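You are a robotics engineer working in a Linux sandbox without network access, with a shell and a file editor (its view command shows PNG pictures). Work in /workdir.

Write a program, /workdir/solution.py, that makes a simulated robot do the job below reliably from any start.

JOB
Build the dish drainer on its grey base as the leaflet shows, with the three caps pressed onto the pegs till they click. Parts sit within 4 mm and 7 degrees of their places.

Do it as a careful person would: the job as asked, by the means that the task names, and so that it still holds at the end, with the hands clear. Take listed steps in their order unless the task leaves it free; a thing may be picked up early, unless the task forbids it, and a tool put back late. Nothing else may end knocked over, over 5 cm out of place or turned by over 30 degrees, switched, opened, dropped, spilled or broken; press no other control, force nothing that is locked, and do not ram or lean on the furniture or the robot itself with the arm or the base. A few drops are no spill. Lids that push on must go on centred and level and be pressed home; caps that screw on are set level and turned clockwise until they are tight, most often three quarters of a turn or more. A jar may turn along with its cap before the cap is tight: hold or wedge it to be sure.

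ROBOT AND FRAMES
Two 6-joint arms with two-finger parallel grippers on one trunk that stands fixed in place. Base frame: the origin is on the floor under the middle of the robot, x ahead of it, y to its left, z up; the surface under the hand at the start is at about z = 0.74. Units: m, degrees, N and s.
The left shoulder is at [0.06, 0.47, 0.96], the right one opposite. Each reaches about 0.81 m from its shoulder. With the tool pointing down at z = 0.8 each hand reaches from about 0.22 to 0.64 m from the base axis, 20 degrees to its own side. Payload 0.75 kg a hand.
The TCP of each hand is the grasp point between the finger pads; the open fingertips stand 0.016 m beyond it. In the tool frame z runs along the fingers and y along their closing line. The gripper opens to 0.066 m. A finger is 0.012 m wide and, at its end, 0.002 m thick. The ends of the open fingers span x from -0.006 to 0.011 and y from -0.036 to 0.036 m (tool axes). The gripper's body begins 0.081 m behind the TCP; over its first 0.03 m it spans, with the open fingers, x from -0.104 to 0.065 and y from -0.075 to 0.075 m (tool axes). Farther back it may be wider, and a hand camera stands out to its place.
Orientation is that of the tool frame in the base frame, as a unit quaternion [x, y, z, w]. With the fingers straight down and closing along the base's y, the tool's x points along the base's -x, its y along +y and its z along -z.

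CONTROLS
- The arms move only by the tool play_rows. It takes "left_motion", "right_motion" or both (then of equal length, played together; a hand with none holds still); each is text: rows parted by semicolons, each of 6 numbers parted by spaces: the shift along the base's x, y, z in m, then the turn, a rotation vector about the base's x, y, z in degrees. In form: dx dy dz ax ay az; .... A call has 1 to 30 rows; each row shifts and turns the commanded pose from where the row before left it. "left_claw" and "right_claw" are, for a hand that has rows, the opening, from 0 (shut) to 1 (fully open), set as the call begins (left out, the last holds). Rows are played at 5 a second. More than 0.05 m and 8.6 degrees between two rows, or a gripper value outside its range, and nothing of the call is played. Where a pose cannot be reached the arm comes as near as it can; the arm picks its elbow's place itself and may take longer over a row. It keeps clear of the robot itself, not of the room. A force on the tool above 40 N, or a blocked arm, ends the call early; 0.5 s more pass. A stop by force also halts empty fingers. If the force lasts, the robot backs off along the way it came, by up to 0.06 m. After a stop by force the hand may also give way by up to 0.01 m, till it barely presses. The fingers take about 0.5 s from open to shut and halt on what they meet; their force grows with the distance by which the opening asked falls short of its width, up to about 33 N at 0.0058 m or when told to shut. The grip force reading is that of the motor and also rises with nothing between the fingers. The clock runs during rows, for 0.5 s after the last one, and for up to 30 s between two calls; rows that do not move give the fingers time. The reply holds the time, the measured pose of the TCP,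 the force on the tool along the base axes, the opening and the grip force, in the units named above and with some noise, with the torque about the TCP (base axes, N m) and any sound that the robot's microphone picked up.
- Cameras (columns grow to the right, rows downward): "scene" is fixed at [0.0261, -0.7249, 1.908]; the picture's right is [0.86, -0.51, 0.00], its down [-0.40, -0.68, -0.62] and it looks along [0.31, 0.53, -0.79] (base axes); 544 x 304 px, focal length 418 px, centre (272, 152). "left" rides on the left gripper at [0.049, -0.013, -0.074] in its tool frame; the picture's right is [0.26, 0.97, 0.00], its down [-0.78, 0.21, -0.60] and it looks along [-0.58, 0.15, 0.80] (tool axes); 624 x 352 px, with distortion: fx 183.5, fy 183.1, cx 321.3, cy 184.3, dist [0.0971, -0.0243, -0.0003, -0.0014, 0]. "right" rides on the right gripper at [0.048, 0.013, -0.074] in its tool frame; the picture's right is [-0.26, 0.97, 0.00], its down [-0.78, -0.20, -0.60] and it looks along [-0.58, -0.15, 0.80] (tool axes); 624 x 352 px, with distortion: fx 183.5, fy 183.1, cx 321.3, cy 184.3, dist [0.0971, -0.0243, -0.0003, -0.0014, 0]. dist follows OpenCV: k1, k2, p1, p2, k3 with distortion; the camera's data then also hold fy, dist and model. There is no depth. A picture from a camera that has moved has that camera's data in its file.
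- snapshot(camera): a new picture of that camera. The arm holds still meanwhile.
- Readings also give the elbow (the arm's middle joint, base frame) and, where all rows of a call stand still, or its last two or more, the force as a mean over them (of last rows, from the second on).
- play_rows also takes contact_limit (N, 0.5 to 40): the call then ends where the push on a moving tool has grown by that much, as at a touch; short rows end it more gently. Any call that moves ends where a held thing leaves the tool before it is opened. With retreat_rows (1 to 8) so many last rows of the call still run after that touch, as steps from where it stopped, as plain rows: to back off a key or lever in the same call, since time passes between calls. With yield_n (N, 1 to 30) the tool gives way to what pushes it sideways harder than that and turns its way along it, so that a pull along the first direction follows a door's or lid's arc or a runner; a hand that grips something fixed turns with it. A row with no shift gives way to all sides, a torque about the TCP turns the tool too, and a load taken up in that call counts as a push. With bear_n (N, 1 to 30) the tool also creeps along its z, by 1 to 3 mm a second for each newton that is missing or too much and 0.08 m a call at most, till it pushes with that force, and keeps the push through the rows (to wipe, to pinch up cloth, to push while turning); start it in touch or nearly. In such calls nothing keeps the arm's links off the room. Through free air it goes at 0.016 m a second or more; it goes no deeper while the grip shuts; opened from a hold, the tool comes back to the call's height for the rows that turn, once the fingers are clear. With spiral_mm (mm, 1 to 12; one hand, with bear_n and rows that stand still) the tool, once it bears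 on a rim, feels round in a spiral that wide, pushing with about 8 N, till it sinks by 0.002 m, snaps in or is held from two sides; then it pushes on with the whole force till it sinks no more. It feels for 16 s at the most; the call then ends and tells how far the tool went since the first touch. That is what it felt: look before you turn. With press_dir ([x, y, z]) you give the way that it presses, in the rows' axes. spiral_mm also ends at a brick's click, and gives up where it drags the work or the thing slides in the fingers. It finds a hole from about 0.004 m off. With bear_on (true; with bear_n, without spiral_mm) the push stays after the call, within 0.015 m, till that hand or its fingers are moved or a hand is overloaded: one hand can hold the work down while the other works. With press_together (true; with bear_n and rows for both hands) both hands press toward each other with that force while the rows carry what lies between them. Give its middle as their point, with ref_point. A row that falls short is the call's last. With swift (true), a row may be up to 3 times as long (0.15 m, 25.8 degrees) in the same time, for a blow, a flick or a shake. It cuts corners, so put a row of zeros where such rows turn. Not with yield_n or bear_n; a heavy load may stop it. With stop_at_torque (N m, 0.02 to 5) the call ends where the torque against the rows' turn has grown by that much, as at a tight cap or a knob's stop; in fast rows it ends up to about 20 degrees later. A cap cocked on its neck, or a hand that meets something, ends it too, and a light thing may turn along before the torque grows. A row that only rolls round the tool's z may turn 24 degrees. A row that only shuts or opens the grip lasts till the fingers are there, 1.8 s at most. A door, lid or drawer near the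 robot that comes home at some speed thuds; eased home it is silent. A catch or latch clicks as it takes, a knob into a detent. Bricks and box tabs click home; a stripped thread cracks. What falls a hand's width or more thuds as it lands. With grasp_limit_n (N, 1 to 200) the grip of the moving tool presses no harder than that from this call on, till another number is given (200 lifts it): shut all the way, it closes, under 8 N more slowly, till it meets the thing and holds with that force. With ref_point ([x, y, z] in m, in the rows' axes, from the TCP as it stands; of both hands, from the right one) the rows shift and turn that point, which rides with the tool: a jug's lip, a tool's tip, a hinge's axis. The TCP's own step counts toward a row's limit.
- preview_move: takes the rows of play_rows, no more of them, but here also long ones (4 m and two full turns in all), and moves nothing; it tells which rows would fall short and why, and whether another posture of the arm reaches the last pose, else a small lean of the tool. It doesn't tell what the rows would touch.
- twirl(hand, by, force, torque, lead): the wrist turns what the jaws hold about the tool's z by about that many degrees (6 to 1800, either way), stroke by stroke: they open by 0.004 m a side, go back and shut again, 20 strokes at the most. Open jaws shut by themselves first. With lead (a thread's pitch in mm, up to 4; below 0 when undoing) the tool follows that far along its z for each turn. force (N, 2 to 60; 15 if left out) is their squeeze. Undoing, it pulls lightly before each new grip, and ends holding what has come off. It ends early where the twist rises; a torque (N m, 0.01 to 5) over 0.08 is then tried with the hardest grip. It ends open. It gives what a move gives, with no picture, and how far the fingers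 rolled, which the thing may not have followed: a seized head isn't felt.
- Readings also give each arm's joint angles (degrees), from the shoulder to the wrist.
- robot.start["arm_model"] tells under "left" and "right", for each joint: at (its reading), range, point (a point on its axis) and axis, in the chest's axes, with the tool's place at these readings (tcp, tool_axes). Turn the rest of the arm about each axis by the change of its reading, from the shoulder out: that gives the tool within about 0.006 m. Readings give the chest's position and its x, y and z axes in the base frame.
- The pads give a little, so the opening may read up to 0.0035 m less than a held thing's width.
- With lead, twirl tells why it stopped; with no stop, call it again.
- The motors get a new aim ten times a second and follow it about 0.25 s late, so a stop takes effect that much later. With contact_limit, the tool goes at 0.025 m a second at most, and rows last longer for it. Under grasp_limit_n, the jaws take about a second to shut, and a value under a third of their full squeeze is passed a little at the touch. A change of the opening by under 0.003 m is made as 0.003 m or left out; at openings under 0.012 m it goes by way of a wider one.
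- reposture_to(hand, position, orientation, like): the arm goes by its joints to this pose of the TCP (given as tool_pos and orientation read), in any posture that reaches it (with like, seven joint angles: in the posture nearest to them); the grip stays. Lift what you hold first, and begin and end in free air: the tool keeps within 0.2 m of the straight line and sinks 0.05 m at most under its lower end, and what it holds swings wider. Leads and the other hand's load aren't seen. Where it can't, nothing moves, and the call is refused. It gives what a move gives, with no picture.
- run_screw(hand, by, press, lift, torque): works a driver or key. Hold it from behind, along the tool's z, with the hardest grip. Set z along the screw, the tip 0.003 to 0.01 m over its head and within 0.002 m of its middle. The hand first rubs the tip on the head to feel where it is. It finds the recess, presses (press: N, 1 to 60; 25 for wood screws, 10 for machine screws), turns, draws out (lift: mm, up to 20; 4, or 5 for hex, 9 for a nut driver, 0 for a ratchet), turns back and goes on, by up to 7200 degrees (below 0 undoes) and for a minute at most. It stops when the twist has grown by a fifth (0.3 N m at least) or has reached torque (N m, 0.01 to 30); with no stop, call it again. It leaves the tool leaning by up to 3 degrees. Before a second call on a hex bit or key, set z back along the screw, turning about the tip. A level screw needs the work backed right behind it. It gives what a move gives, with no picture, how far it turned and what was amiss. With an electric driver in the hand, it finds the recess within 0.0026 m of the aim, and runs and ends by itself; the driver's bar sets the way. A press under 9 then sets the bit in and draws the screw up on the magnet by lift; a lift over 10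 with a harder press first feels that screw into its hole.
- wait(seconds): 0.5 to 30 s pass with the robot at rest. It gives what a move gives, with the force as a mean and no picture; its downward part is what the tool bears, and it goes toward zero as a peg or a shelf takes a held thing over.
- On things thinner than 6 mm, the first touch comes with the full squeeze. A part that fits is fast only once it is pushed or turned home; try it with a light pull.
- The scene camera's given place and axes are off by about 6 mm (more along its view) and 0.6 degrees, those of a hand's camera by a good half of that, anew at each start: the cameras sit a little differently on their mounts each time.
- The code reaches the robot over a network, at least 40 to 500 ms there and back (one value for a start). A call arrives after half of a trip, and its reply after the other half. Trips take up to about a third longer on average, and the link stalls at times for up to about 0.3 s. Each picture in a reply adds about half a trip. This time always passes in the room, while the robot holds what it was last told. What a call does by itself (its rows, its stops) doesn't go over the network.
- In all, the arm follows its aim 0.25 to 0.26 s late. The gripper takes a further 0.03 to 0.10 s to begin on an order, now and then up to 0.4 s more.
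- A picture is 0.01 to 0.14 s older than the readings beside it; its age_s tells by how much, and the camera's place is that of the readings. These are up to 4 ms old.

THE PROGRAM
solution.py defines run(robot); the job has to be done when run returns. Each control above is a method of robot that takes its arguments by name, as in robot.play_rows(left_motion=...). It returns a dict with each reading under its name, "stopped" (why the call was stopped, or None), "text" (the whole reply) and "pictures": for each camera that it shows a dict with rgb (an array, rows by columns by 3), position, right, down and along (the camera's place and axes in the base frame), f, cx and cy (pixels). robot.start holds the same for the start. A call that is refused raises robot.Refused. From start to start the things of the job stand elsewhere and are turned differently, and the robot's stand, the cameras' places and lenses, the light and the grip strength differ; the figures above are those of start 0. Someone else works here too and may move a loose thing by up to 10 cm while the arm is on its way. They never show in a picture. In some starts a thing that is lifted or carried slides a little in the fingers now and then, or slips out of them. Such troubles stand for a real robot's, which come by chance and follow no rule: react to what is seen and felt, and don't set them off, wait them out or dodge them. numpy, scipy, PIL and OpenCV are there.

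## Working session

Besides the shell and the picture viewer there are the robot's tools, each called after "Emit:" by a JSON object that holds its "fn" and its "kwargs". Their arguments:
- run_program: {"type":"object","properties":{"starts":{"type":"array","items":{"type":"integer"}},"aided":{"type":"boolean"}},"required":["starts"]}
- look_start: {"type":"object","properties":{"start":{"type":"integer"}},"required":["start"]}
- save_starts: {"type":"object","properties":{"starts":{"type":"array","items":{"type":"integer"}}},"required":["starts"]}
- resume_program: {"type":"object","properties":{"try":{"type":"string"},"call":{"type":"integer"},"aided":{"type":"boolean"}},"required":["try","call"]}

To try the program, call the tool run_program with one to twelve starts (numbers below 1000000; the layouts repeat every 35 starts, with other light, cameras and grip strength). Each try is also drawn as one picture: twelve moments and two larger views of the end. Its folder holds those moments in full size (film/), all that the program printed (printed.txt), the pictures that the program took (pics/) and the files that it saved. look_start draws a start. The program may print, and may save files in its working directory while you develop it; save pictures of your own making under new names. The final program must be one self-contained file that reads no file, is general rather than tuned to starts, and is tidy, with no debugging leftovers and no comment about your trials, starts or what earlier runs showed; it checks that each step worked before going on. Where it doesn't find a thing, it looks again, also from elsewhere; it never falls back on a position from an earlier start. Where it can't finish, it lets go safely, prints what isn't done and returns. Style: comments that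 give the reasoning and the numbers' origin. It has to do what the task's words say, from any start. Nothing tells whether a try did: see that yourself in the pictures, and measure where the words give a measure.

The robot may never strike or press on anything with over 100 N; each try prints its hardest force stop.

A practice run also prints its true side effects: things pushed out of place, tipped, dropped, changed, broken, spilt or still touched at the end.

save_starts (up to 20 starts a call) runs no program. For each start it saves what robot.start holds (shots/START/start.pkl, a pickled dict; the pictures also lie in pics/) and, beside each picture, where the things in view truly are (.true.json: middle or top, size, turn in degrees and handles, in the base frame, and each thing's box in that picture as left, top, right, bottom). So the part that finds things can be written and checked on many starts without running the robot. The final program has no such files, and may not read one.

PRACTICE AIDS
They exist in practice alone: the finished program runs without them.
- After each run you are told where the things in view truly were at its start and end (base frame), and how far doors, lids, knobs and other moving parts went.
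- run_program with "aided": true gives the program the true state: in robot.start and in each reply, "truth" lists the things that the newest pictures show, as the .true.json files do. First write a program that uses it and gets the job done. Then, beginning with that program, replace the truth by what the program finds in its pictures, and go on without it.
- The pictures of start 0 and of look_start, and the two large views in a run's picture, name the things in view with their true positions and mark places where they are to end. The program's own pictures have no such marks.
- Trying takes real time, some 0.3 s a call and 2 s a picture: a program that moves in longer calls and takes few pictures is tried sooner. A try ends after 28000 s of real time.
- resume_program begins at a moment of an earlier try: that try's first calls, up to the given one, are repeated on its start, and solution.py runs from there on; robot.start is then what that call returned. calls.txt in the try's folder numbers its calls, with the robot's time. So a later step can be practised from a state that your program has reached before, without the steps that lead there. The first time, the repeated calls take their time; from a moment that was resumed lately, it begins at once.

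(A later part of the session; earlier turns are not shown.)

```bash
cd /workdir; cat src/m_job.py
```

```text
# ----------------------------------------------------------------------------
# The job
# ----------------------------------------------------------------------------
# A hand's views of its half of the table: ahead of the tray and to the hand's side (m), and the hand's heading.
SWEEP = ((0, 0, -80), (0, 0.05, -25), (-0.15, 0.14, -10), (0, 0.29, -80), (0, 0.52, -70), (0.03, 0.38, 0))


class Trouble(Exception):
    """A step did not work; the job goes on from what is known now."""


class Failed(Trouble):
    """A step did not work, and the hold may be to blame."""


class GiveUp(Exception):
    """There is nothing left to try."""


def absent(shown, fitting, pixels, coloured):
    """Whether a thing's edges and its colour together say that it is not there."""
    return (shown > 6 and fitting < 0.35 and coloured < 0.7 or shown > 20 and fitting < 0.2
            or pixels > 150 and coloured < 0.35 and (shown < 6 or fitting < 0.6))


def surely_absent(shown, fitting, pixels, coloured):
    """The same, but proof against glare and against a thing of which only a sliver shows."""
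    return shown > 25 and fitting < 0.2 or pixels > 1500 and coloured < 0.3 and fitting < 0.6


def between_fingers(arm, body):
    """The pads give by up to 3.5 mm."""
    return -0.0055 < arm.gap - body.handling.width < 0.004


class Job:
    def __init__(self, robot):
        self.scene = Scene()
        self.arms = self.scene.hands = {name: Arm(self.scene, name, robot) for name in HANDS}
        self.load = dict.fromkeys(self.arms.values())
        self.sweeps, self.tray_set = 0, False

    # ---- getting about ----
    def travel(self, arm, T, margin=0.022):
        for other in self.arms.values():
            if other is not arm:
                self.park(other)
        self.fly(arm, T, margin)

    def fly(self, arm, T, margin=0.022):
        """Up, across at the lowest height that clears everything, and down."""
        A, body = arm.tool_at(arm.q), self.load[arm]
        obstacles = self.scene.obstacles(body)
        hull = None if body is None else load_hull(body.shape, body.T)
        gap = arm.claw * FULL_GAP if body is None else arm.gap
        # Tall things that are lost are most likely still standing near by.
        lowest = max(min(A[2, 3], T[2, 3]), 0.9 if self.scene.missing() else 0)
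        for z in np.arange(lowest, max(lowest + 0.001, 1.09), 0.015):
            top = [arm.pull_in(shift(0, 0, max(z - P[2, 3], 0)) @ P) for P in (A, T)]
            path = arm.across(*top)
            if obstacles.clearance(top[:1] + path, gap, hull) > margin:
                break
        if z > A[2, 3] + 0.002:
            arm.climb(A, z)
        arm.through(path)
        if z > T[2, 3] + 0.002:
            arm.climb(T, T[2, 3], z)

    def park(self, arm):
        T = pose(pointing(), SHOULDER[arm.name] * (1, 1.1, 1) + (0.2, 0, 0.07))
        if arm.miss(T) > 0.05:
            self.fly(arm, T, 0.04)

    def view(self, arm, target, yaw, distance=0.36):
        """Takes a picture with the target 8 degrees ahead of the fingers' line, the middle of what they leave free."""
        target = np.array([target[0], target[1], TABLE_Z])
        outward = unit((target - SHOULDER[arm.name]) * (1, 1, 0))
        for lean in sorted(range(-24, 41, 4), key=lambda lean: abs(lean - 1)):
            R = rot(np.cross(outward, UP) * lean * DEG) @ pointing(yaw)
            T = pose(R, target - R @ (arm.camera.T[:3, 3] + distance * unit(np.array([-0.15, 0, 1]))))
            if np.isfinite(strain(arm, T)):
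                break
        else:
            T = arm.pull_in(pose(rot(np.cross(outward, UP) * 25 * DEG) @ pointing(yaw), target - 0.12 * outward + 0.27 * UP))
        body = self.load[arm]
        hull = None if body is None else load_hull(body.shape, body.T)
        obstacles = self.scene.obstacles(body)
        for _ in range(8):
            if obstacles.clearance([T], arm.gap, hull) > 0.03:
                break
            T = arm.pull_in(shift(0, 0, 0.015) @ T)
        self.travel(arm, T, 0.03)
        return arm.look()

    # ---- seeing ----
    def sweep(self):
        """Sideways views each cover a strip across the table, forward ones a strip along it.
        Each further sweep looks from other places."""
        scene, pictures = self.scene, []
        middle = scene.tray.T[:2, 3] if scene.tray.T[0, 3] else np.array([0.47, 0.05])
        off = 0.06 * np.sqrt(self.sweeps) * heading(2.4 * self.sweeps + 0.8)[:2]
        self.sweeps += 1
        for arm, side in zip(self.arms.values(), (1, -1)):
            if self.load[arm] is None and any(self.load.values()):
                continue
            for ahead, aside, yaw in SWEEP:
                pictures.append(self.view(arm, middle + off + (ahead, side * aside), side * yaw))
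                if len(pictures) == 1 and scene.tray not in scene.bodies:
                    score, T = find(scene, pictures, "tray", AREA, allowed=BETWEEN_ARMS, count=1)[0]
                    middle = T[:2, 3] if score > 0.6 else middle
        return pictures

    def survey(self):
        """Finds the parts and the arms' errors together."""
        scene, pictures = self.scene, []
        for arm in self.arms.values():
            self.park(arm)
        fresh = scene.save()
        for _ in range(3):
            pictures = pictures[-12:] + self.sweep()
            scene.restore(fresh)
            for arm in self.arms.values():
                scene.fit_mount(arm, [picture for picture in pictures if picture.hand is arm])
            for picture in pictures:
                scene.pose_hands(picture)
                scene.prepare(picture)
            before = scene.save()
            align(scene, pictures, Plane((0.15, -0.7), (0.8, 0.8), 0.007))
            scene.find_parts(pictures, None)
            scene.refit(pictures, before, scene.prior)
            if not scene.missing():
                scene.bound_table(pictures)
                for cap in scene.parts["cap"]:
                    if cap.quality < SURE:
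                        scene.lose(cap)
                return
        raise GiveUp("not found: " + ", ".join(body.kind for body in scene.missing()))

    def take_in(self, picture):
        """Fits what is near, but for things that are not where they were. Returns what shows of each."""
        scene = self.scene
        scene.pose_hands(picture)
        eye = picture.hand.camera.place()
        near = [one for one in scene.bodies
                if np.linalg.norm(one.place() - eye) < eye[2] - TABLE_Z + 0.17 + 0.7 * one.shape.high.max()]
        saved = scene.save()
        fits = scene.fit([picture], near, scan=True)
        for carrier in (scene.tray, scene.holder):
            # One that was pushed takes all along that is in it.
            group = [one for one in near if carrier in one.chain()]
            shown, fitting = np.array([(0, 0)] + [fits[one] for one in group]).T
            if shown.sum() > 30 and shown @ fitting < 0.55 * shown.sum():
                usual = scene.save()
                scene.restore(saved)
                scene.loosen(carrier, level(8, 3))
                loose, wide = scene.save(), scene.fit([picture], near, scan=True)
                log("   CARRIER", carrier.kind, "%.0f of %.0f -> %.0f" % (shown @ fitting, shown.sum(), sum(np.prod(wide[one]) for one in group)), (untwist(inv(usual[0][carrier][0]) @ carrier.T) * U).round(1))  #dev
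                if sum(np.prod(wide[one]) for one in group) > max(shown @ fitting + 0.25 * shown.sum(), 0.6 * shown.sum()):
                    saved, fits = loose, wide
                else:
                    scene.restore(usual)
        colours = scene.support(picture)
        odd = [one for one in near if absent(*fits[one], *colours[one])]
        note_view(self, picture.hand, picture, saved, fits, colours, odd, [picture.about] if hasattr(picture, "about") else [])  #dev
        if odd:
            scene.restore(saved)
            fits.update(scene.fit([picture], [one for one in near if one not in odd], scan=True))
        for one in near:
            if colours[one][0] > 150:
                one.doubts = (one.doubts + 1) * (one in odd)
        for one in near:
            if one not in odd and np.prod(fits[one]) > 15:
                for carrier in scene.under(one):
                    carrier.doubts = 0
        return {one: (*fits.get(one, (0, 0)), *colours[one]) for one in scene.bodies}

    def see(self, arm, body, *needed):
        """Takes a picture. The body is also tried farther from where it was: it may have slid in the fingers.
        It and the other needed things have to be there. Returns the picture."""
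        scene, picture = self.scene, arm.look()
        picture.about = body  #dev
        seen, held = self.take_in(picture), body is self.load[arm]
        for measure in (6, 18, 30) if held else (1,):
            saved, before = scene.save(), body.world()
            if held:
                self.slacken(body, measure)
            else:
                scene.loosen(body, level(8, 5) if abs(before[2, 3] - TABLE_Z) < 0.002 else sigma(3, 3, 4, 4, 4, 3))
            wide = scene.fit([picture], [body], scan=True)[body]
            if np.prod(wide) > 1.05 * np.prod(seen[body][:2]) + 3:
                log("   WIDE", np.round(wide, 2), (untwist(inv(saved[0][body][0]) @ body.T) * U).round(1))  #dev
                # So large a shift may be larger still, along a bar, or the fit may have taken the neighbour.
                moved = not held and np.linalg.norm(body.place() - before[:3, 3]) > 0.007
                seen[body] = (99, 0, 999, 0) if moved else (*wide, *scene.support(picture)[body])
            else:
                scene.restore(saved)
            if not absent(*seen[body]) and (seen[body][0] < 15 or seen[body][1] > 0.55):
                break
        for one in (*needed, body):
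            if (absent if one is body else surely_absent)(*seen[one]):
                if one is not self.load[arm]:
                    scene.lose(one)
                raise Trouble("the %s is not where it was" % one.kind)
        body.doubts = 0
        return picture

    def search(self):
        """Looks for what is missing: from close by where it was or seems to be, else over the whole table."""
        scene, visited, sweeps = self.scene, [], self.sweeps
        for body in scene.bodies:
            if body.doubts > 2 and body in scene.bodies and body not in self.load.values():
                scene.lose(body)
        while lost := [body for body in scene.missing() if body.parent is None]:
            places = [body.place() for body in lost
                      if all(np.linalg.norm((body.place() - place)[:2]) > 0.04 for place in visited)]
            close = bool(places) and len(visited) < 3 * (1 + self.sweeps - sweeps)
            if not close and self.sweeps > sweeps + 2:
                raise GiveUp("not found: " + ", ".join(body.kind for body in lost))
            log("SEARCH", "close" if close else "wide", *[(body.kind, body.place().round(3)) for body in lost])  #dev
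            visited += places[:close]
            pictures = self.look_round(places[0]) if close else self.sweep()
            for picture in pictures:
                self.take_in(picture)
            checkpoint(self, "search")  #dev
            for body in scene.find_parts(pictures, places[:close]):
                scene.settle(body)
                log("  found", body.kind, body.place().round(3), scene.spot_of(body) is not None, "up %.2f" % body.world()[2, 2])  #dev

    def look_round(self, place, distance=0.29):
        """Four views from different sides, by the nearer hand or by the one that is at work."""
        arm = min(self.load, key=lambda arm: np.linalg.norm(place - SHOULDER[arm.name]) - (self.load[arm] is not None))
        azimuth = np.arctan2(*(place - SHOULDER[arm.name])[1::-1])
        return [self.view(arm, place + 0.05 * heading(azimuth + (aside * DEG)), azimuth / DEG + yaw, distance)
                for aside, yaw in ((180, 0), (-90, 55), (0, 0), (90, -55))]

    # ---- handling ----
    def opening(self, arm, body, hold):
        """As wide as the neighbours allow, up to 12 mm a side."""
        obstacles, width = self.scene.obstacles(body), body.handling.width
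        poses = [backed_off(arm, hold, way) for way in (0, 0.012, 0.025, 0.05)]
        gaps = np.minimum(width + np.array([0.024, 0.018, 0.013, 0.008]), FULL_GAP)
        return max(gaps, key=lambda gap: min(obstacles.clearance(poses, gap), (gap - width) / 2))

    def approach(self, arm, body, G):
        for way in (0.06, 0.022, 0.0):
            arm.hold = body.world() @ G
            if np.isinf(strain(arm, arm.hold, lenient=True)):
                raise Trouble("the %s is out of reach" % body.kind)
            T = backed_off(arm, body.world() @ G, way)
            if way > 0.05:
                self.travel(arm, T)
            else:
                arm.settle(T, 1.5 * MM)
            self.see(arm, body, *body.chain()[1:])
        if arm.miss(body.world() @ G) > 1.0 * MM:
            arm.settle(body.world() @ G, 1.0 * MM)
        if arm.miss(body.world() @ G) > 7 * MM:
            raise Failed("the hand does not get to the " + body.kind)

    def pick(self, arm, body, G):
        scene = self.scene
        log("PICK", arm.name, body.kind, body.place().round(3), describe(arm, body.world() @ G))  #dev
        arm.claw = self.opening(arm, body, body.world() @ G) / FULL_GAP
        self.approach(arm, body, G)
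        claw = arm.claw
        arm.grip(0)
        log("  shut", arm.gap, (untwist(inv(arm.tool.T) @ body.world() @ G) * U).round(1))  #dev
        if not between_fingers(arm, body):
            arm.grip(claw * FULL_GAP)
            scene.lose(body)
            raise Failed("the %s is not between the fingers" % body.kind)
        # The pads centre the part and square it up, but for a hoop's roll about its sleeve.
        T = twist(untwist(inv(arm.tool.T) @ body.world() @ G) * (1, 0, 1, body.kind == "hoop", 1, 0)) @ inv(G)
        if body.shape.boxes and body.handling.rest is None:
            turn = rot(np.cross(T[:3, 1], (0, np.sign(T[1, 1]), 0)))
            T = pose(turn @ T[:3, :3], T[:3, 3] * (1, 0, 1))
        scene.vacate(body)
        scene.put(body, T, sigma(0.5, 0.25, 0.5, 0.35, 0.3, 0.35), arm.tool, inv(T))
        self.slacken(body)
        self.load[arm] = body
        self.disturb(arm)
        A = arm.tool.T
        arm.through([shift(0, 0, up) @ A for up in np.linspace(0.004, 0.028, 7)])
        self.see_held(arm)

    def see_held(self, arm, *needed):
        if not between_fingers(arm, self.load[arm]):
            raise Trouble("the %s has slipped out" % self.load[arm].kind)
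        return self.see(arm, self.load[arm], *needed)

    def disturb(self, arm):
        """Whatever stands near the fingers may have been nudged."""
        for body in self.scene.bodies:
            if body.parent is None and distance_to(body.shape, body.T, arm.tool.place()) < 0.04:
                self.scene.loosen(body, sigma(0.4, 0.4, 0, 0, 0, 0.15))
< truncated lines 298-313 >
...  options = [(scene.doubt(body, feet, scene.foresee(picture, body, T)) + np.linalg.norm(way) / 700, T)
                   for way in ways for T in [shift(*way) @ hover]
                   if np.isfinite(strain(arm, T)) and obstacles.clearance([T], arm.gap, hull) > 0.008]
        shown = False
        for expected, T in sorted(options, key=lambda option: option[0])[:2]:
            if scene.doubt(body, feet) > max(0.5 * MM, 1.2 * expected):
                self.fly(arm, T, 0.008)
                self.see_held(arm)
                log("  show", (T - hover)[:3, 3].round(3), "%.2f %.2f" % (expected / MM, scene.doubt(body, feet) / MM))  #dev
                shown = True
        return shown

    def place(self, arm, body, spot):
        scene, kind = self.scene, spot.kind
        turn, dither = self.best_turn(arm, body, spot), np.eye(4)
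        needed = [one for one in [spot.parent] + [seat.body for seat in spot.supports] if one is not None]

        def aim(height):
            return arm.pull_in(shift(0, 0, height) @ spot.goal() @ dither @ turn @ inv(body.T), 0.012)

        def error():
            """The part's origin from its goal, in the base frame."""
            return body.place() - spot.goal()[:3, 3]

        def wide_of_aim():
            """How far the worse foot is from over its place."""
            off = apply(body.world(), kind.feet) - apply(spot.goal() @ dither @ turn, kind.feet)
            return np.linalg.norm(off[:, :2], axis=1).max()

        log("PLACE", arm.name, body.kind, spot.goal()[:3, 3].round(3), describe(arm, aim(0)))  #dev
        arm.hold = aim(0)
        self.travel(arm, arm.pull_in(aim(spot.entry + 0.03)))
        for attempt in range(9):
            self.slacken(body, 0.5 if attempt == 0 else 1.0)
            picture = self.see_held(arm, *needed)
            for _ in range(2):
                if spot.entry and self.show(arm, body, picture, aim(spot.entry + 0.02)):
                    self.fly(arm, aim(spot.entry + 0.022), 0.008)
                arm.line(aim(spot.entry + 0.013))
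                doubt = scene.doubt(body, kind.feet)
                self.see_held(arm, *needed)
                if scene.doubt(body, kind.feet) <= doubt:
                    break
            if not spot.entry:
                break
            # After three misses the aim itself may be off, so the tries wander outward on a sunflower's spiral.
            wander = np.sqrt(max(attempt - 2, 0))
            swivel = 0.5 * DEG * (-1) ** attempt * (body.kind == "hoop")
            dither = flat(*0.7 * MM * wander * heading(2.4 * attempt)[:2], wander * swivel)
            for again in range(4):
                if again:
                    arm.line(aim(spot.entry + 0.012))
                for height in (0.007, 0.003):
                    arm.line(aim(spot.entry + height))
                if wide_of_aim() < (0.9 + 0.25 * again) * MM:
                    break
            if wide_of_aim() > 4 * MM:      # a part that has turned in the fingers can put its place out of reach
                raise Failed("the %s does not get over its place" % body.kind)
            e0 = error(), wide_of_aim() / MM, again  #dev
            inside = False
            for depth in (0.004, 0.010):
                arm.line(aim(max(spot.entry - depth, -0.001)), 0.002, learn=False)
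                log("  plunge", (e0[0] / MM).round(1), "%.1f %d" % e0[1:], (error() / MM).round(1), "F", arm.force, "sd", relative_spread(scene, arm, body, spot), arm.heard)  #dev
                inside = error()[2] < spot.entry - 0.55 * depth
                if not inside or body.kind == "cap":
                    break
            dither = np.eye(4)
            if inside and self.push_home(arm, body, spot, aim, error):
                break
            for one in needed:
                scene.loosen(one, sigma(0.7, 0.7, 0, 0, 0, 0.1))
            A = arm.tool.T
            arm.line(shift(0, 0, spot.entry + 0.008 - error()[2]) @ A, 0.004, learn=False)
            arm.line(aim(spot.entry + 0.025))
        else:
            raise Failed("the %s does not go in" % body.kind)
        if not spot.entry:
            self.lower(arm, aim, error)
        self.release(arm, body, spot)

    def lower(self, arm, aim, error):
        for over in (0.001, 0.003, 0.005):
            arm.line(aim(-over), 0.003, learn=False)
            log("  down", (error() / MM).round(1), "F", arm.force)  #dev
            if error()[2] < 0.8 * MM:
                break

    def push_home(self, arm, body, spot, aim, error):
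        """The hand also goes down where the part stands on the rim and slides in the fingers, so this is looked at."""
        if body.kind == "cap":
            return self.press(arm, aim, error)
        for rocking in ((), (2, -2), (4, -4)) if "rail" in body.kind else ((),):
            # A rail's notches are 0.8 mm wider than the bearers, which have more play than that in their pockets.
            # Where a notch stands on one, moving the rail to and fro draws that bearer under it.
            for way in rocking:
                arm.line(shift(*way * MM * spot.goal()[:3, 0]) @ aim(error()[2] - 0.005), 0.001, learn=False)
                log("  rock", way, (error() / MM).round(1), "F", arm.force)  #dev
                if error()[2] < 1.5 * MM:
                    break
            self.lower(arm, aim, error)
            self.slacken(body)
            self.see_held(arm)
            height = apply(body.world(), spot.kind.feet)[:, 2].max() - spot.goal()[2, 3]
            log("  home", (error() / MM).round(1), "%.1f" % (height / MM))  #dev
            if not 3.5 * MM < height < 9 * MM:
                break
        return height < (3.5 if "rail" in body.kind else 5) * MM and np.linalg.norm(error()[:2]) < 6 * MM

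    def best_turn(self, arm, body, spot):
        """The part may lie otherwise in the fingers than was planned."""
        site = Site([arm], spot.kind, spot.goal(), self.scene.obstacles(body), True, inv(body.T)[None], LENIENT)
        cost, turn = site.best_hold()
        if np.isinf(cost):
            raise Trouble("no room to set the %s as it is held" % body.kind)
        return turn

    def press(self, arm, aim, error):
        """A push bends the soft arm outward unless each joint is given its share of it beforehand."""
        off = np.zeros(3)
        for force in range(4, 37, 3):
            off[:2] -= 0.4 * error()[:2]
            T = shift(*off) @ aim(error()[2] - 1.5 * MM)
            arm.follow([arm.angles_for(T, arm.q)], 1, False, np.array([0, 0, -force, 0, 0, 0]))
            log("  press", force, (error() / MM).round(1), "F", arm.force, arm.heard)  #dev
            if "snap" in arm.heard:
                break
        clicked = "snap" in arm.heard
        arm.line(shift(0, 0, 0.001) @ arm.tool.T, learn=False)
        return clicked

    def release(self, arm, body, spot):
        scene = self.scene
        arm.line(arm.tool.T, learn=False)
        hold = arm.tool.T
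        arm.grip(self.opening(arm, body, hold))
        self.load[arm] = None
        T = spot.goal() if spot.parent is None else inv(spot.parent.world()) @ spot.goal()
        scene.put(body, T, sigma(1.2, 1.2, 1.5, 1, 1, 1), spot.parent)
        self.disturb(arm)
        fallen = body.handling.rest is not None
        arm.through([backed_off(arm, hold, way) for way in (0.006, 0.014, 0.025, 0.04, 0.06, 0.08)[:6 if fallen else 4]])
        if fallen and not spot.entry:   # it may topple or roll, or have been mistaken end for end
            arm.hold = None
            return scene.lose(body)
        self.see(arm, body)
        log("  END", (untwist(inv(spot.goal()) @ body.world()) * U).round(1))  #dev
        scene.settle(body)
        if spot.entry and spot.body is not body:
            raise Failed("the %s is not home" % body.kind)
        arm.hold = None

    def carry(self, body, legs):
        for arm, G, spot in legs:
            self.pick(arm, body, G)
            self.place(arm, body, spot)

    def tow(self, way):
        scene, tray = self.scene, self.scene.tray
        _, arm, G = best_tow(scene, way)
        if arm is None:
            return
        log("TOW", arm.name, way.round(3), describe(arm, tray.T @ G))  #dev
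        arm.claw = 0.018 / FULL_GAP
        self.approach(arm, tray, G)
        arm.grip(0)
        if not 0.001 < arm.gap < 0.006:
            raise Failed("the tray's rim is not between the fingers")
        A = arm.tool.T
        try:
            for _ in range(2):
                arm.line(shift(*way) @ A, 0.008, learn=False)
        finally:
            scene.put(tray, shift(*(arm.tool.T - A)[:2, 3]) @ tray.T, level(3, 3), axes=flat(*G[:2, 3], 0))
        hold = arm.tool.T
        arm.grip(0.018)
        arm.hold = None
        arm.through([backed_off(arm, hold, up) for up in (0.01, 0.025, 0.05, 0.08)])
        self.see(arm, tray)
        for picture in self.look_round(tray.place(), 0.22):
            self.take_in(picture)
        log("  tray at", tray.T[:2, 3].round(3), yaw_of(tray.T) / DEG)  #dev

    # ---- the steps ----
    def set_tray(self):
        scene = self.scene
        way, turn = plan_tray(scene)
        if turn:
            scene.turn_round(scene.tray)
        for body in to_put_aside(scene, way):
            _, leg = best_aside(scene, body, way)
            if leg is None:
                raise GiveUp("no room to put the %s aside" % body.kind)
            self.carry(body, [leg])
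        if way.any():
            self.tow(way)
        self.tray_set = True

    def tidy(self):
        """Finds what is missing and stands up what has fallen over, as far as there is room for that now."""
        for _ in range(10):
            self.search()
            fallen = [body for body in self.scene.bodies if body.handling and body.handling.rest is not None]
            plan = next(((body, legs) for margin in (USUAL, LENIENT) for body in fallen
                         if (legs := righting(self.scene, body, margin))), None)
            if plan is None:
                return
            checkpoint(self, "fallen")  #dev
            self.carry(plan[0], plan[1][:1])
        raise GiveUp("the %s keeps falling over" % plan[0].kind)

    def build(self):
        while to_do := self.scene.unfilled():
            checkpoint(self, to_do[0])  #dev
            _, body, legs = next_route(self.scene, to_do[0])
            log("route %s %.1f" % (to_do[0], _))  #dev
            if not legs:
                raise GiveUp("no way to the seat of a " + to_do[0])
            self.carry(body, legs)
            self.tidy()

    def inspect(self):
        """Each part has to show in its seat, in views from both sides."""
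        scene = self.scene
        seated = [seat.body for seats in scene.seats.values() for seat in seats]
        views = [self.take_in(self.view(arm, scene.tray.place(), yaw, 0.33))
                 for arm, yaws in zip(self.arms.values(), ((-20, -80), (20, 80))) for yaw in yaws]
        for body in seated:
            pixels, coloured = np.array([view[body][2:] for view in views]).T
            if pixels.sum() > 60 and pixels @ coloured < 0.5 * pixels.sum():
                scene.lose(body)
        if scene.missing():
            raise Trouble("not in its seat: " + ", ".join(body.kind for body in scene.missing()))

    def withdraw(self, arm):
        """Takes a hand that is down among the parts 4 cm back; an empty one opens first."""
        A, empty = arm.tool.T, self.load[arm] is None
        if A[2, 3] < 0.92:
            if empty and arm.claw == 0:
                arm.grip(arm.gap + 0.008)
            arm.through([backed_off(arm, A, way) if empty else arm.pull_in(shift(0, 0, way) @ A)
                         for way in (0.006, 0.014, 0.025, 0.04)])

    def recover(self):
        """Frees the hands, finds what is missing and puts down what is still held."""
        for arm, body in self.load.items():
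            if body is not None and not between_fingers(arm, body):
                self.scene.lose(body)
                self.load[arm] = None
            self.withdraw(arm)
        self.search()
        for arm, body in self.load.items():
            if body is not None:
                spot = best_stop(self.scene, arm, body)
                if spot is None:
                    raise GiveUp("no place for the " + body.kind)
                self.place(arm, body, spot)

    def work(self):
        if self.scene.table is None:
            self.survey()
            checkpoint(self, "survey")  #dev
        self.tidy()
        if not self.tray_set:
            self.set_tray()
        self.build()
        self.inspect()

    def persist(self):
        """Goes on from each trouble with what is known then."""
        troubles = []
        while len(troubles) < 30:
            try:
                if troubles:
                    self.recover()
                return self.work()
            except GiveUp:
                raise
            except Exception as trouble:    # also a refused call, or a picture that nothing can be reckoned from
                print("Trouble:", trouble)
                log("TROUBLE", trouble, "" if isinstance(trouble, (Trouble, Stopped)) else traceback.format_exc())  #dev
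                again = troubles[-1:] == [str(trouble)]
                troubles.append(str(trouble))
                for arm in self.arms.values():
                    if arm.hold is not None and (again or isinstance(trouble, (Failed, Stopped))):
                        arm.failed.append(arm.hold)
                    arm.hold = None
                checkpoint(self, "trouble")  #dev
        raise GiveUp("too many troubles")

    def let_go(self, arm):
        """Lowers what is still held onto whatever is under it, and opens the fingers."""
        body = self.load[arm]
        if body is not None and between_fingers(arm, body):
            obstacles, hull, T = self.scene.obstacles(body), load_hull(body.shape, body.T), arm.tool.T
            while obstacles.clearance([T], arm.gap, hull) > 0.005:
                T = shift(0, 0, -0.002) @ T
            with contextlib.suppress(Stopped):
                arm.line(T, 0.01, learn=False)
        self.load[arm] = None
        self.withdraw(arm)

    def run(self):
        try:
            self.persist()
            print("The drainer is built.")
        except GiveUp as reason:
            log("GIVEUP", reason)  #dev
            print("Giving up: %s. Not in place: %s." % (reason, ", ".join(self.scene.unfilled()) or "nothing that is known"))
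        for step in (self.let_go, self.park):
            for arm in self.arms.values():
                with contextlib.suppress(Stopped):
                    step(arm)

    def resume(self):  #dev
        if getattr(self, "mark", "") in ("trouble", "search"):  #dev
            try: self.recover()  #dev
            except (Trouble, Stopped) as trouble:  #dev
                log("TROUBLE", trouble); self.recover()  #dev
        self.run()  #dev
```

```bash
cd /workdir; sed -n 295,316p src/m_job.py; grep -n "def bare_place" -A22 src/k_moves.py; cat src/d_fit.py
```

```text
        for body in self.scene.bodies:
            if body.parent is None and distance_to(body.shape, body.T, arm.tool.place()) < 0.04:
                self.scene.loosen(body, sigma(0.4, 0.4, 0, 0, 0, 0.15))

    def slacken(self, body, measure=1.0):
        """A held part may have turned or slid between the pads."""
        roll = 1.0 if body.kind in ("hoop", "cap") else 0.2
        pitch = 0.6 if body.kind in ("hoop", "peg") and measure <= 1 else 1.5     # these hang from their grip
        self.scene.loosen(body, sigma(0.5, 0.15, 0.5, roll, pitch, 0.2) * measure, axes=inv(body.T))

    def show(self, arm, body, picture, hover):
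        """Steel mirrors wood, and pine is lost before pine: holds the part before a plain ground near by."""
        scene, feet = self.scene, KINDS[body.kind].feet
        if scene.doubt(body, feet) < 0.5 * MM:
            return False
        obstacles, hull = scene.obstacles(body), load_hull(body.shape, body.T)
        ways = [radius * heading(angle) + up * UP for radius, up in ((0.022, 0), (0.04, 0.01), (0.07, 0.03), (0.12, 0.09))
                for angle in np.arange(10) * 36 * DEG]
        options = [(scene.doubt(body, feet, scene.foresee(picture, body, T)) + np.linalg.norm(way) / 700, T)
                   for way in ways for T in [shift(*way) @ hover]
                   if np.isfinite(strain(arm, T)) and obstacles.clearance([T], arm.gap, hull) > 0.008]
        shown = False
44:def bare_place(scene, arm):
45-    """Where the table is bare for 9 cm all round, or most nearly so, within easy reach and near the hand."""
46-    low, high = scene.table
47-    grid = Plane(low, high, 0.02).xy.reshape(-1, 2)
48-    points = np.c_[grid, np.full(len(grid), TABLE_Z)]
49-    room = np.min([distance_to(body.shape, body.world(), points) for body in scene.bodies + scene.scenery if body.parent is None]
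50-                  + [*(grid - low).T, high[1] - grid[:, 1]], 0)
51-    reach, way = (np.linalg.norm(grid - place[:2], axis=1) for place in (SHOULDER[arm.name], arm.tool.place()))
52-    return points[np.argmax(np.minimum(room, 0.09) - 0.05 * way - 0.5 * np.maximum(np.abs(reach - 0.42) - 0.14, 0))]
53-
54-
55-def stops(scene, body):
56-    """Where a part can be left for a while. A cap would stay on a peg for good, and a hoop stands only in holes."""
57-    holes = [] if body.kind in ("cap", "cup") else [spot for spot in scene.spots(body.kind) if spot.body is None]
58-    lying = [] if body.handling.rest is None else free_spots(scene, body, lying=body.handling.rest)
59-    if body.handling.brink is not None:
60-        return lying
61-    return holes + ([] if body.kind == "hoop" else free_spots(scene, body)) + lying
62-
63-
64-def toll(spot):
65-    """A hole is hard to hit, and a peg that stands on the table falls over easily."""
66-    return RELAY * (2 if spot.entry else 3 if spot.kind.name == "peg" else 1)


# ----------------------------------------------------------------------------
# Fitting models to pictures
# ----------------------------------------------------------------------------
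class Node:
    """A pose under a parent node (None: the base frame), with the shape of a part or none."""

    def __init__(self, name, T, parent=None, kind=None):
        self.name, self.T, self.parent, self.kind = name, T, parent, kind
        self.doubts, self.quality, self.handling = 0, 0.0, KINDS.get(kind)
        self.shape = SHAPES.get(kind)

    def world(self):
        return self.T if self.parent is None else self.parent.world() @ self.T

    def chain(self):
        return [self] + ([] if self.parent is None else self.parent.chain())

    def place(self):
        return self.world()[:3, 3]

    def moved(self, value, change):
        return value @ twist(change)


class Angles(Node):
    """Six numbers in the place of a pose."""

    def moved(self, value, change):
        return value + change


def cast(bodies, eye, rays, shrink=0.0):
    """Depth, material and number of the body that each ray (base frame) meets first."""
    depth, material, which = np.full(len(rays), np.inf), np.zeros(len(rays), int), np.full(len(rays), -1)
    for i, body in enumerate(bodies):
        T = body.world()
        d, m = body.shape.cast((eye - T[:3, 3]) @ T[:3, :3], rays @ T[:3, :3], shrink)
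        first = d < depth
        depth[first], material[first], which[first] = d[first], m[first], i
    return depth, material, which


class Outline:
    """The edge points of some bodies that a camera should see, and the materials on both their sides."""

    def __init__(self, picture, camera, bodies, blockers, spacing=3.0):
        self.picture, self.camera, self.bodies = picture, camera, list(bodies)
        C = camera.world()
        eye, rows = C[:3, 3], []
        for i, body in enumerate(self.bodies):
            T = inv(C) @ body.world()
            P, D, kind, step, group = body.shape.contour(inv(T)[:3, 3])
            uv, inside = picture.project(apply(T, P))
            tangent = (picture.project(apply(T, P + D * 1e-4))[0] - uv) * 1e4
            length = np.linalg.norm(tangent, axis=1) * step
            stride = np.clip(spacing / (length + 1e-6), 1, 12).astype(int)
            picked = np.arange(len(P)) % np.where(kind == HOLE, np.minimum(stride, 2), stride) == 0
            keep = inside & picked & (length > 0.15)
            rows.append((P[keep], D[keep], kind[keep], group[keep], np.full(keep.sum(), i), uv[keep],
                         unit(tangent[keep]), apply(body.world(), P[keep]), D[keep] @ body.world()[:3, :3].T,
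                         np.minimum(length * stride / spacing, 2)[keep]))
        P, D, kind, group, owner, uv, tangent, X, along, share = (np.concatenate(c) for c in zip(*rows))
        keep = picture.free[tuple(np.rint(uv[:, ::-1]).astype(int).T)]
        keep[keep] = cast(blockers, eye, X[keep] - eye, shrink=0.3 * MM)[0] > 1
        k = np.flatnonzero(keep)
        normal = np.c_[-tangent[k, 1], tangent[k, 0]]
        own = (X[k] - eye) @ C[:3, 2]
        across = WIRE_R * unit(np.cross(X[k] - eye, along[k]))
        half = np.abs(((picture.project(apply(inv(C), X[k] + across))[0] - uv[k]) * normal).sum(1)) * (kind[k] == WIRE)
        offsets = np.array([-2.5, -0.4, 0.4, 2.5])[:, None] + np.array([-1, -1, 1, 1])[:, None] * 1.15 * half
        rays = picture.rays((uv[k] + offsets[..., None] * normal).reshape(-1, 2)) @ C[:3, :3].T
        depth, material, which = (a.reshape(4, -1) for a in cast(blockers, eye, rays))
        itself = which == np.array([blockers.index(body) for body in self.bodies])[owner[k]]
        # An edge right beside another one would be confused with it, and steel vanishes before the wood it mirrors.
        clean = (material[0] == material[1]) & (material[2] == material[3])
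        clean &= ((depth > own - 0.012) | itself & (material[0] != material[3])).all(0) | (kind[k] == RIDGE)
        steel = (material == STEEL).any(0) | (kind[k] == WIRE)
        clean &= ~(steel & np.isin(material, (PINE, WALNUT)).any(0)) & ~((kind[k] == WIRE) & (material == STEEL).any(0))
        k = k[clean]
        self.P, self.D, self.kind, self.group, self.owner, self.share = (a[k] for a in (P, D, kind, group, owner, share))
        self.sides, self.range, self.half = material[[0, 3]][:, clean], own[clean], half[clean]
        # The points of one edge share its error of some 0.15 px, against 0.4 px of their own,
        # so a long edge counts for no more than seven points.
        _, edge = np.unique(self.owner * 1000 + self.group, return_inverse=True)
        self.weight = self.share / (1 + np.bincount(edge, self.share)[edge] / 7)

    def locate(self):
        """Pixels and normals at the present poses."""
        C = inv(self.camera.world())
        self.X, self.Xc, Dc = np.zeros((3, len(self.P), 3))
        for i, body in enumerate(self.bodies):
            m = self.owner == i
            T = body.world()
            self.X[m], Dc[m] = apply(T, self.P[m]), self.D[m] @ (C @ T)[:3, :3].T
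        self.Xc = apply(C, self.X)
        self.uv, self.inside = self.picture.project(self.Xc)
        tangent = unit(self.picture.project(self.Xc + Dc * 1e-4)[0] - self.uv)
        self.normal = np.c_[-tangent[:, 1], tangent[:, 0]]

    def jacobian(self, index):
        """How far each point moves along its normal (px) with a twist of each node in 'index'."""
        slope = np.stack([((self.picture.project(self.Xc + e * 1e-5)[0] - self.uv) * self.normal).sum(1) * 1e5
                          for e in np.eye(3)], 1) @ self.camera.world()[:3, :3].T
        J = np.zeros((len(self.P), 6 * len(index)))
        everything = np.ones(len(J), bool)
        terms = [(node, everything, -1) for node in self.camera.chain()]
        terms += [(node, self.owner == i, 1) for i, body in enumerate(self.bodies) for node in body.chain()]
        for node, m, sign in terms:
            if node in index and m.any():
                T = node.world()
                g, lever = slope[m] @ T[:3, :3], (self.X[m] - T[:3, 3]) @ T[:3, :3]
                J[m, 6 * index[node]:6 * index[node] + 6] += sign * np.c_[g, np.cross(lever, g)]
        return J

    def evidence(self, reach):
        """Along each normal, in half pixels out to 'reach': the offsets, the strength of an edge of the
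        expected sort there, and the plain strength, whose peak gives the exact place."""
        picture, pad = self.picture, 6 + int(2 * self.half.max())
        s = np.arange(-2 * int(np.ceil(reach)) - pad, 2 * int(np.ceil(reach)) + pad + 1) / 2
        tangent = np.c_[self.normal[:, 1], -self.normal[:, 0]] * np.where(self.kind == HOLE, 0.3, 1.0)[:, None]

        def sample(image, rows, along=0.0):
            xy = self.uv[rows, None] + s[:, None] * self.normal[rows, None] + along * tangent[rows, None]
            return cv2.remap(image, xy.astype(np.float32), None, cv2.INTER_LINEAR, borderMode=cv2.BORDER_REPLICATE)

        rows = np.arange(len(self.P))
        colour = sum(sample(picture.smooth, rows, a) for a in (-1.0, 0.0, 1.0)) / 3
        step = np.roll(colour, -1, 1) - np.roll(colour, 1, 1)
        plain = np.sqrt((step ** 2).mean(2))
        rise = step.mean(2)
        hole, ridge = self.kind == HOLE, self.kind == RIDGE
        # Seen from above a ring runs so that its normal points outward, where the wood is lighter.
        plain[hole] = np.maximum(rise[hole], 0)
        if ridge.any():
            grey = colour[ridge].mean(2)
            width = np.clip(np.rint(2 * picture.focal[0] * 2.6 * MM / self.range[ridge]), 3, 10).astype(int)
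            for w in np.unique(width):
                g = ndimage.gaussian_filter1d(grey[width == w], w / 4, axis=1)
                plain[np.flatnonzero(ridge)[width == w]] = np.maximum(g - (np.roll(g, w, 1) + np.roll(g, -w, 1)) / 2, 0)
        wire, width = self.kind == WIRE, np.maximum(np.rint(2 * self.half), 2).astype(int)
        for w in np.unique(width[wire]):
            m = wire & (width == w)
            g = plain[m] / (plain[m] + 8)
            pair = [sum(np.roll(g, k * d, 1) for k in (-1, 1)) / 2 for d in (w, w + 5)]
            strength = np.clip(pair[0] - 0.6 * pair[1], 0, 0.95)
            plain[m] = 8 * strength / (1 - strength)
        gate = np.ones_like(plain)
        for side, sign in ((0, 1), (1, -1)):
            for material, like in picture.like.items():
                m = np.flatnonzero((self.sides[side] == material) & ~wire)
                if len(m):
                    profile = sample(like, m)
                    here, there = np.roll(profile, 4 * sign, 1), np.roll(profile, -5 * sign, 1)
                    alone = (self.sides[1 - side, m] != material)[:, None]
                    if material == GREY:    # shadows on the table are as grey as the tray, but lighter
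                        darker = soft(sign * (rise[m] + step[m, :, 0] - step[m, :, 2]), -1, 1)
                        on_table = (self.sides[1 - side, m] == TABLE)[:, None]
                        gate[m] *= np.where(on_table, darker * (0.3 + 0.7 * here), 1)
                    else:
                        gate[m] *= np.where(hole[m, None], 1, np.where(alone, here * (1 - 0.9 * there), here ** 0.5))
        xy = self.uv[:, None] + s[:, None] * self.normal[:, None]
        valid = (xy > 1).all(2) & (xy < (picture.width - 2, picture.height - 2)).all(2) & self.inside[:, None]
        valid &= sample(picture.free.astype(np.float32), rows) > 0.5
        # Strength levels off at a clear edge (some 8 grey levels a pixel), so that none outvotes the rest.
        score = valid * gate * plain / (plain + 8)
        return s[pad:-pad], score[:, pad:-pad], plain[:, pad - 1:-pad + 1]

    def match(self, reach):
        """Takes the best edge along each normal as the point's goal; 'reach' may differ by point."""
        reach = np.broadcast_to(reach, len(self.P))
        s, score, plain = self.evidence(reach.max())
        peak = (plain[:, 1:-1] >= plain[:, :-2]) & (plain[:, 1:-1] > plain[:, 2:])
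        score = score * peak * (np.abs(s) <= reach[:, None])
        best = np.argmax(score * np.exp(-0.7 * (s / reach[:, None]) ** 2), 1)
        rows = np.arange(len(best))
        a, b, c = (plain[rows, best + i] for i in range(3))
        self.offset = s[best] + 0.25 * (a - c) / np.minimum(a - 2 * b + c, -1e-6) * peak[rows, best]
        self.goal = self.uv + self.offset[:, None] * self.normal
        self.strength = score[rows, best]

    def creases(self):
        """Edges with one material on both sides: faint, and easily confused with the grain."""
        return (self.sides[0] == self.sides[1]) & (self.kind < 0)

    def residual(self):
        return ((self.goal - self.uv) * self.normal).sum(1)
```

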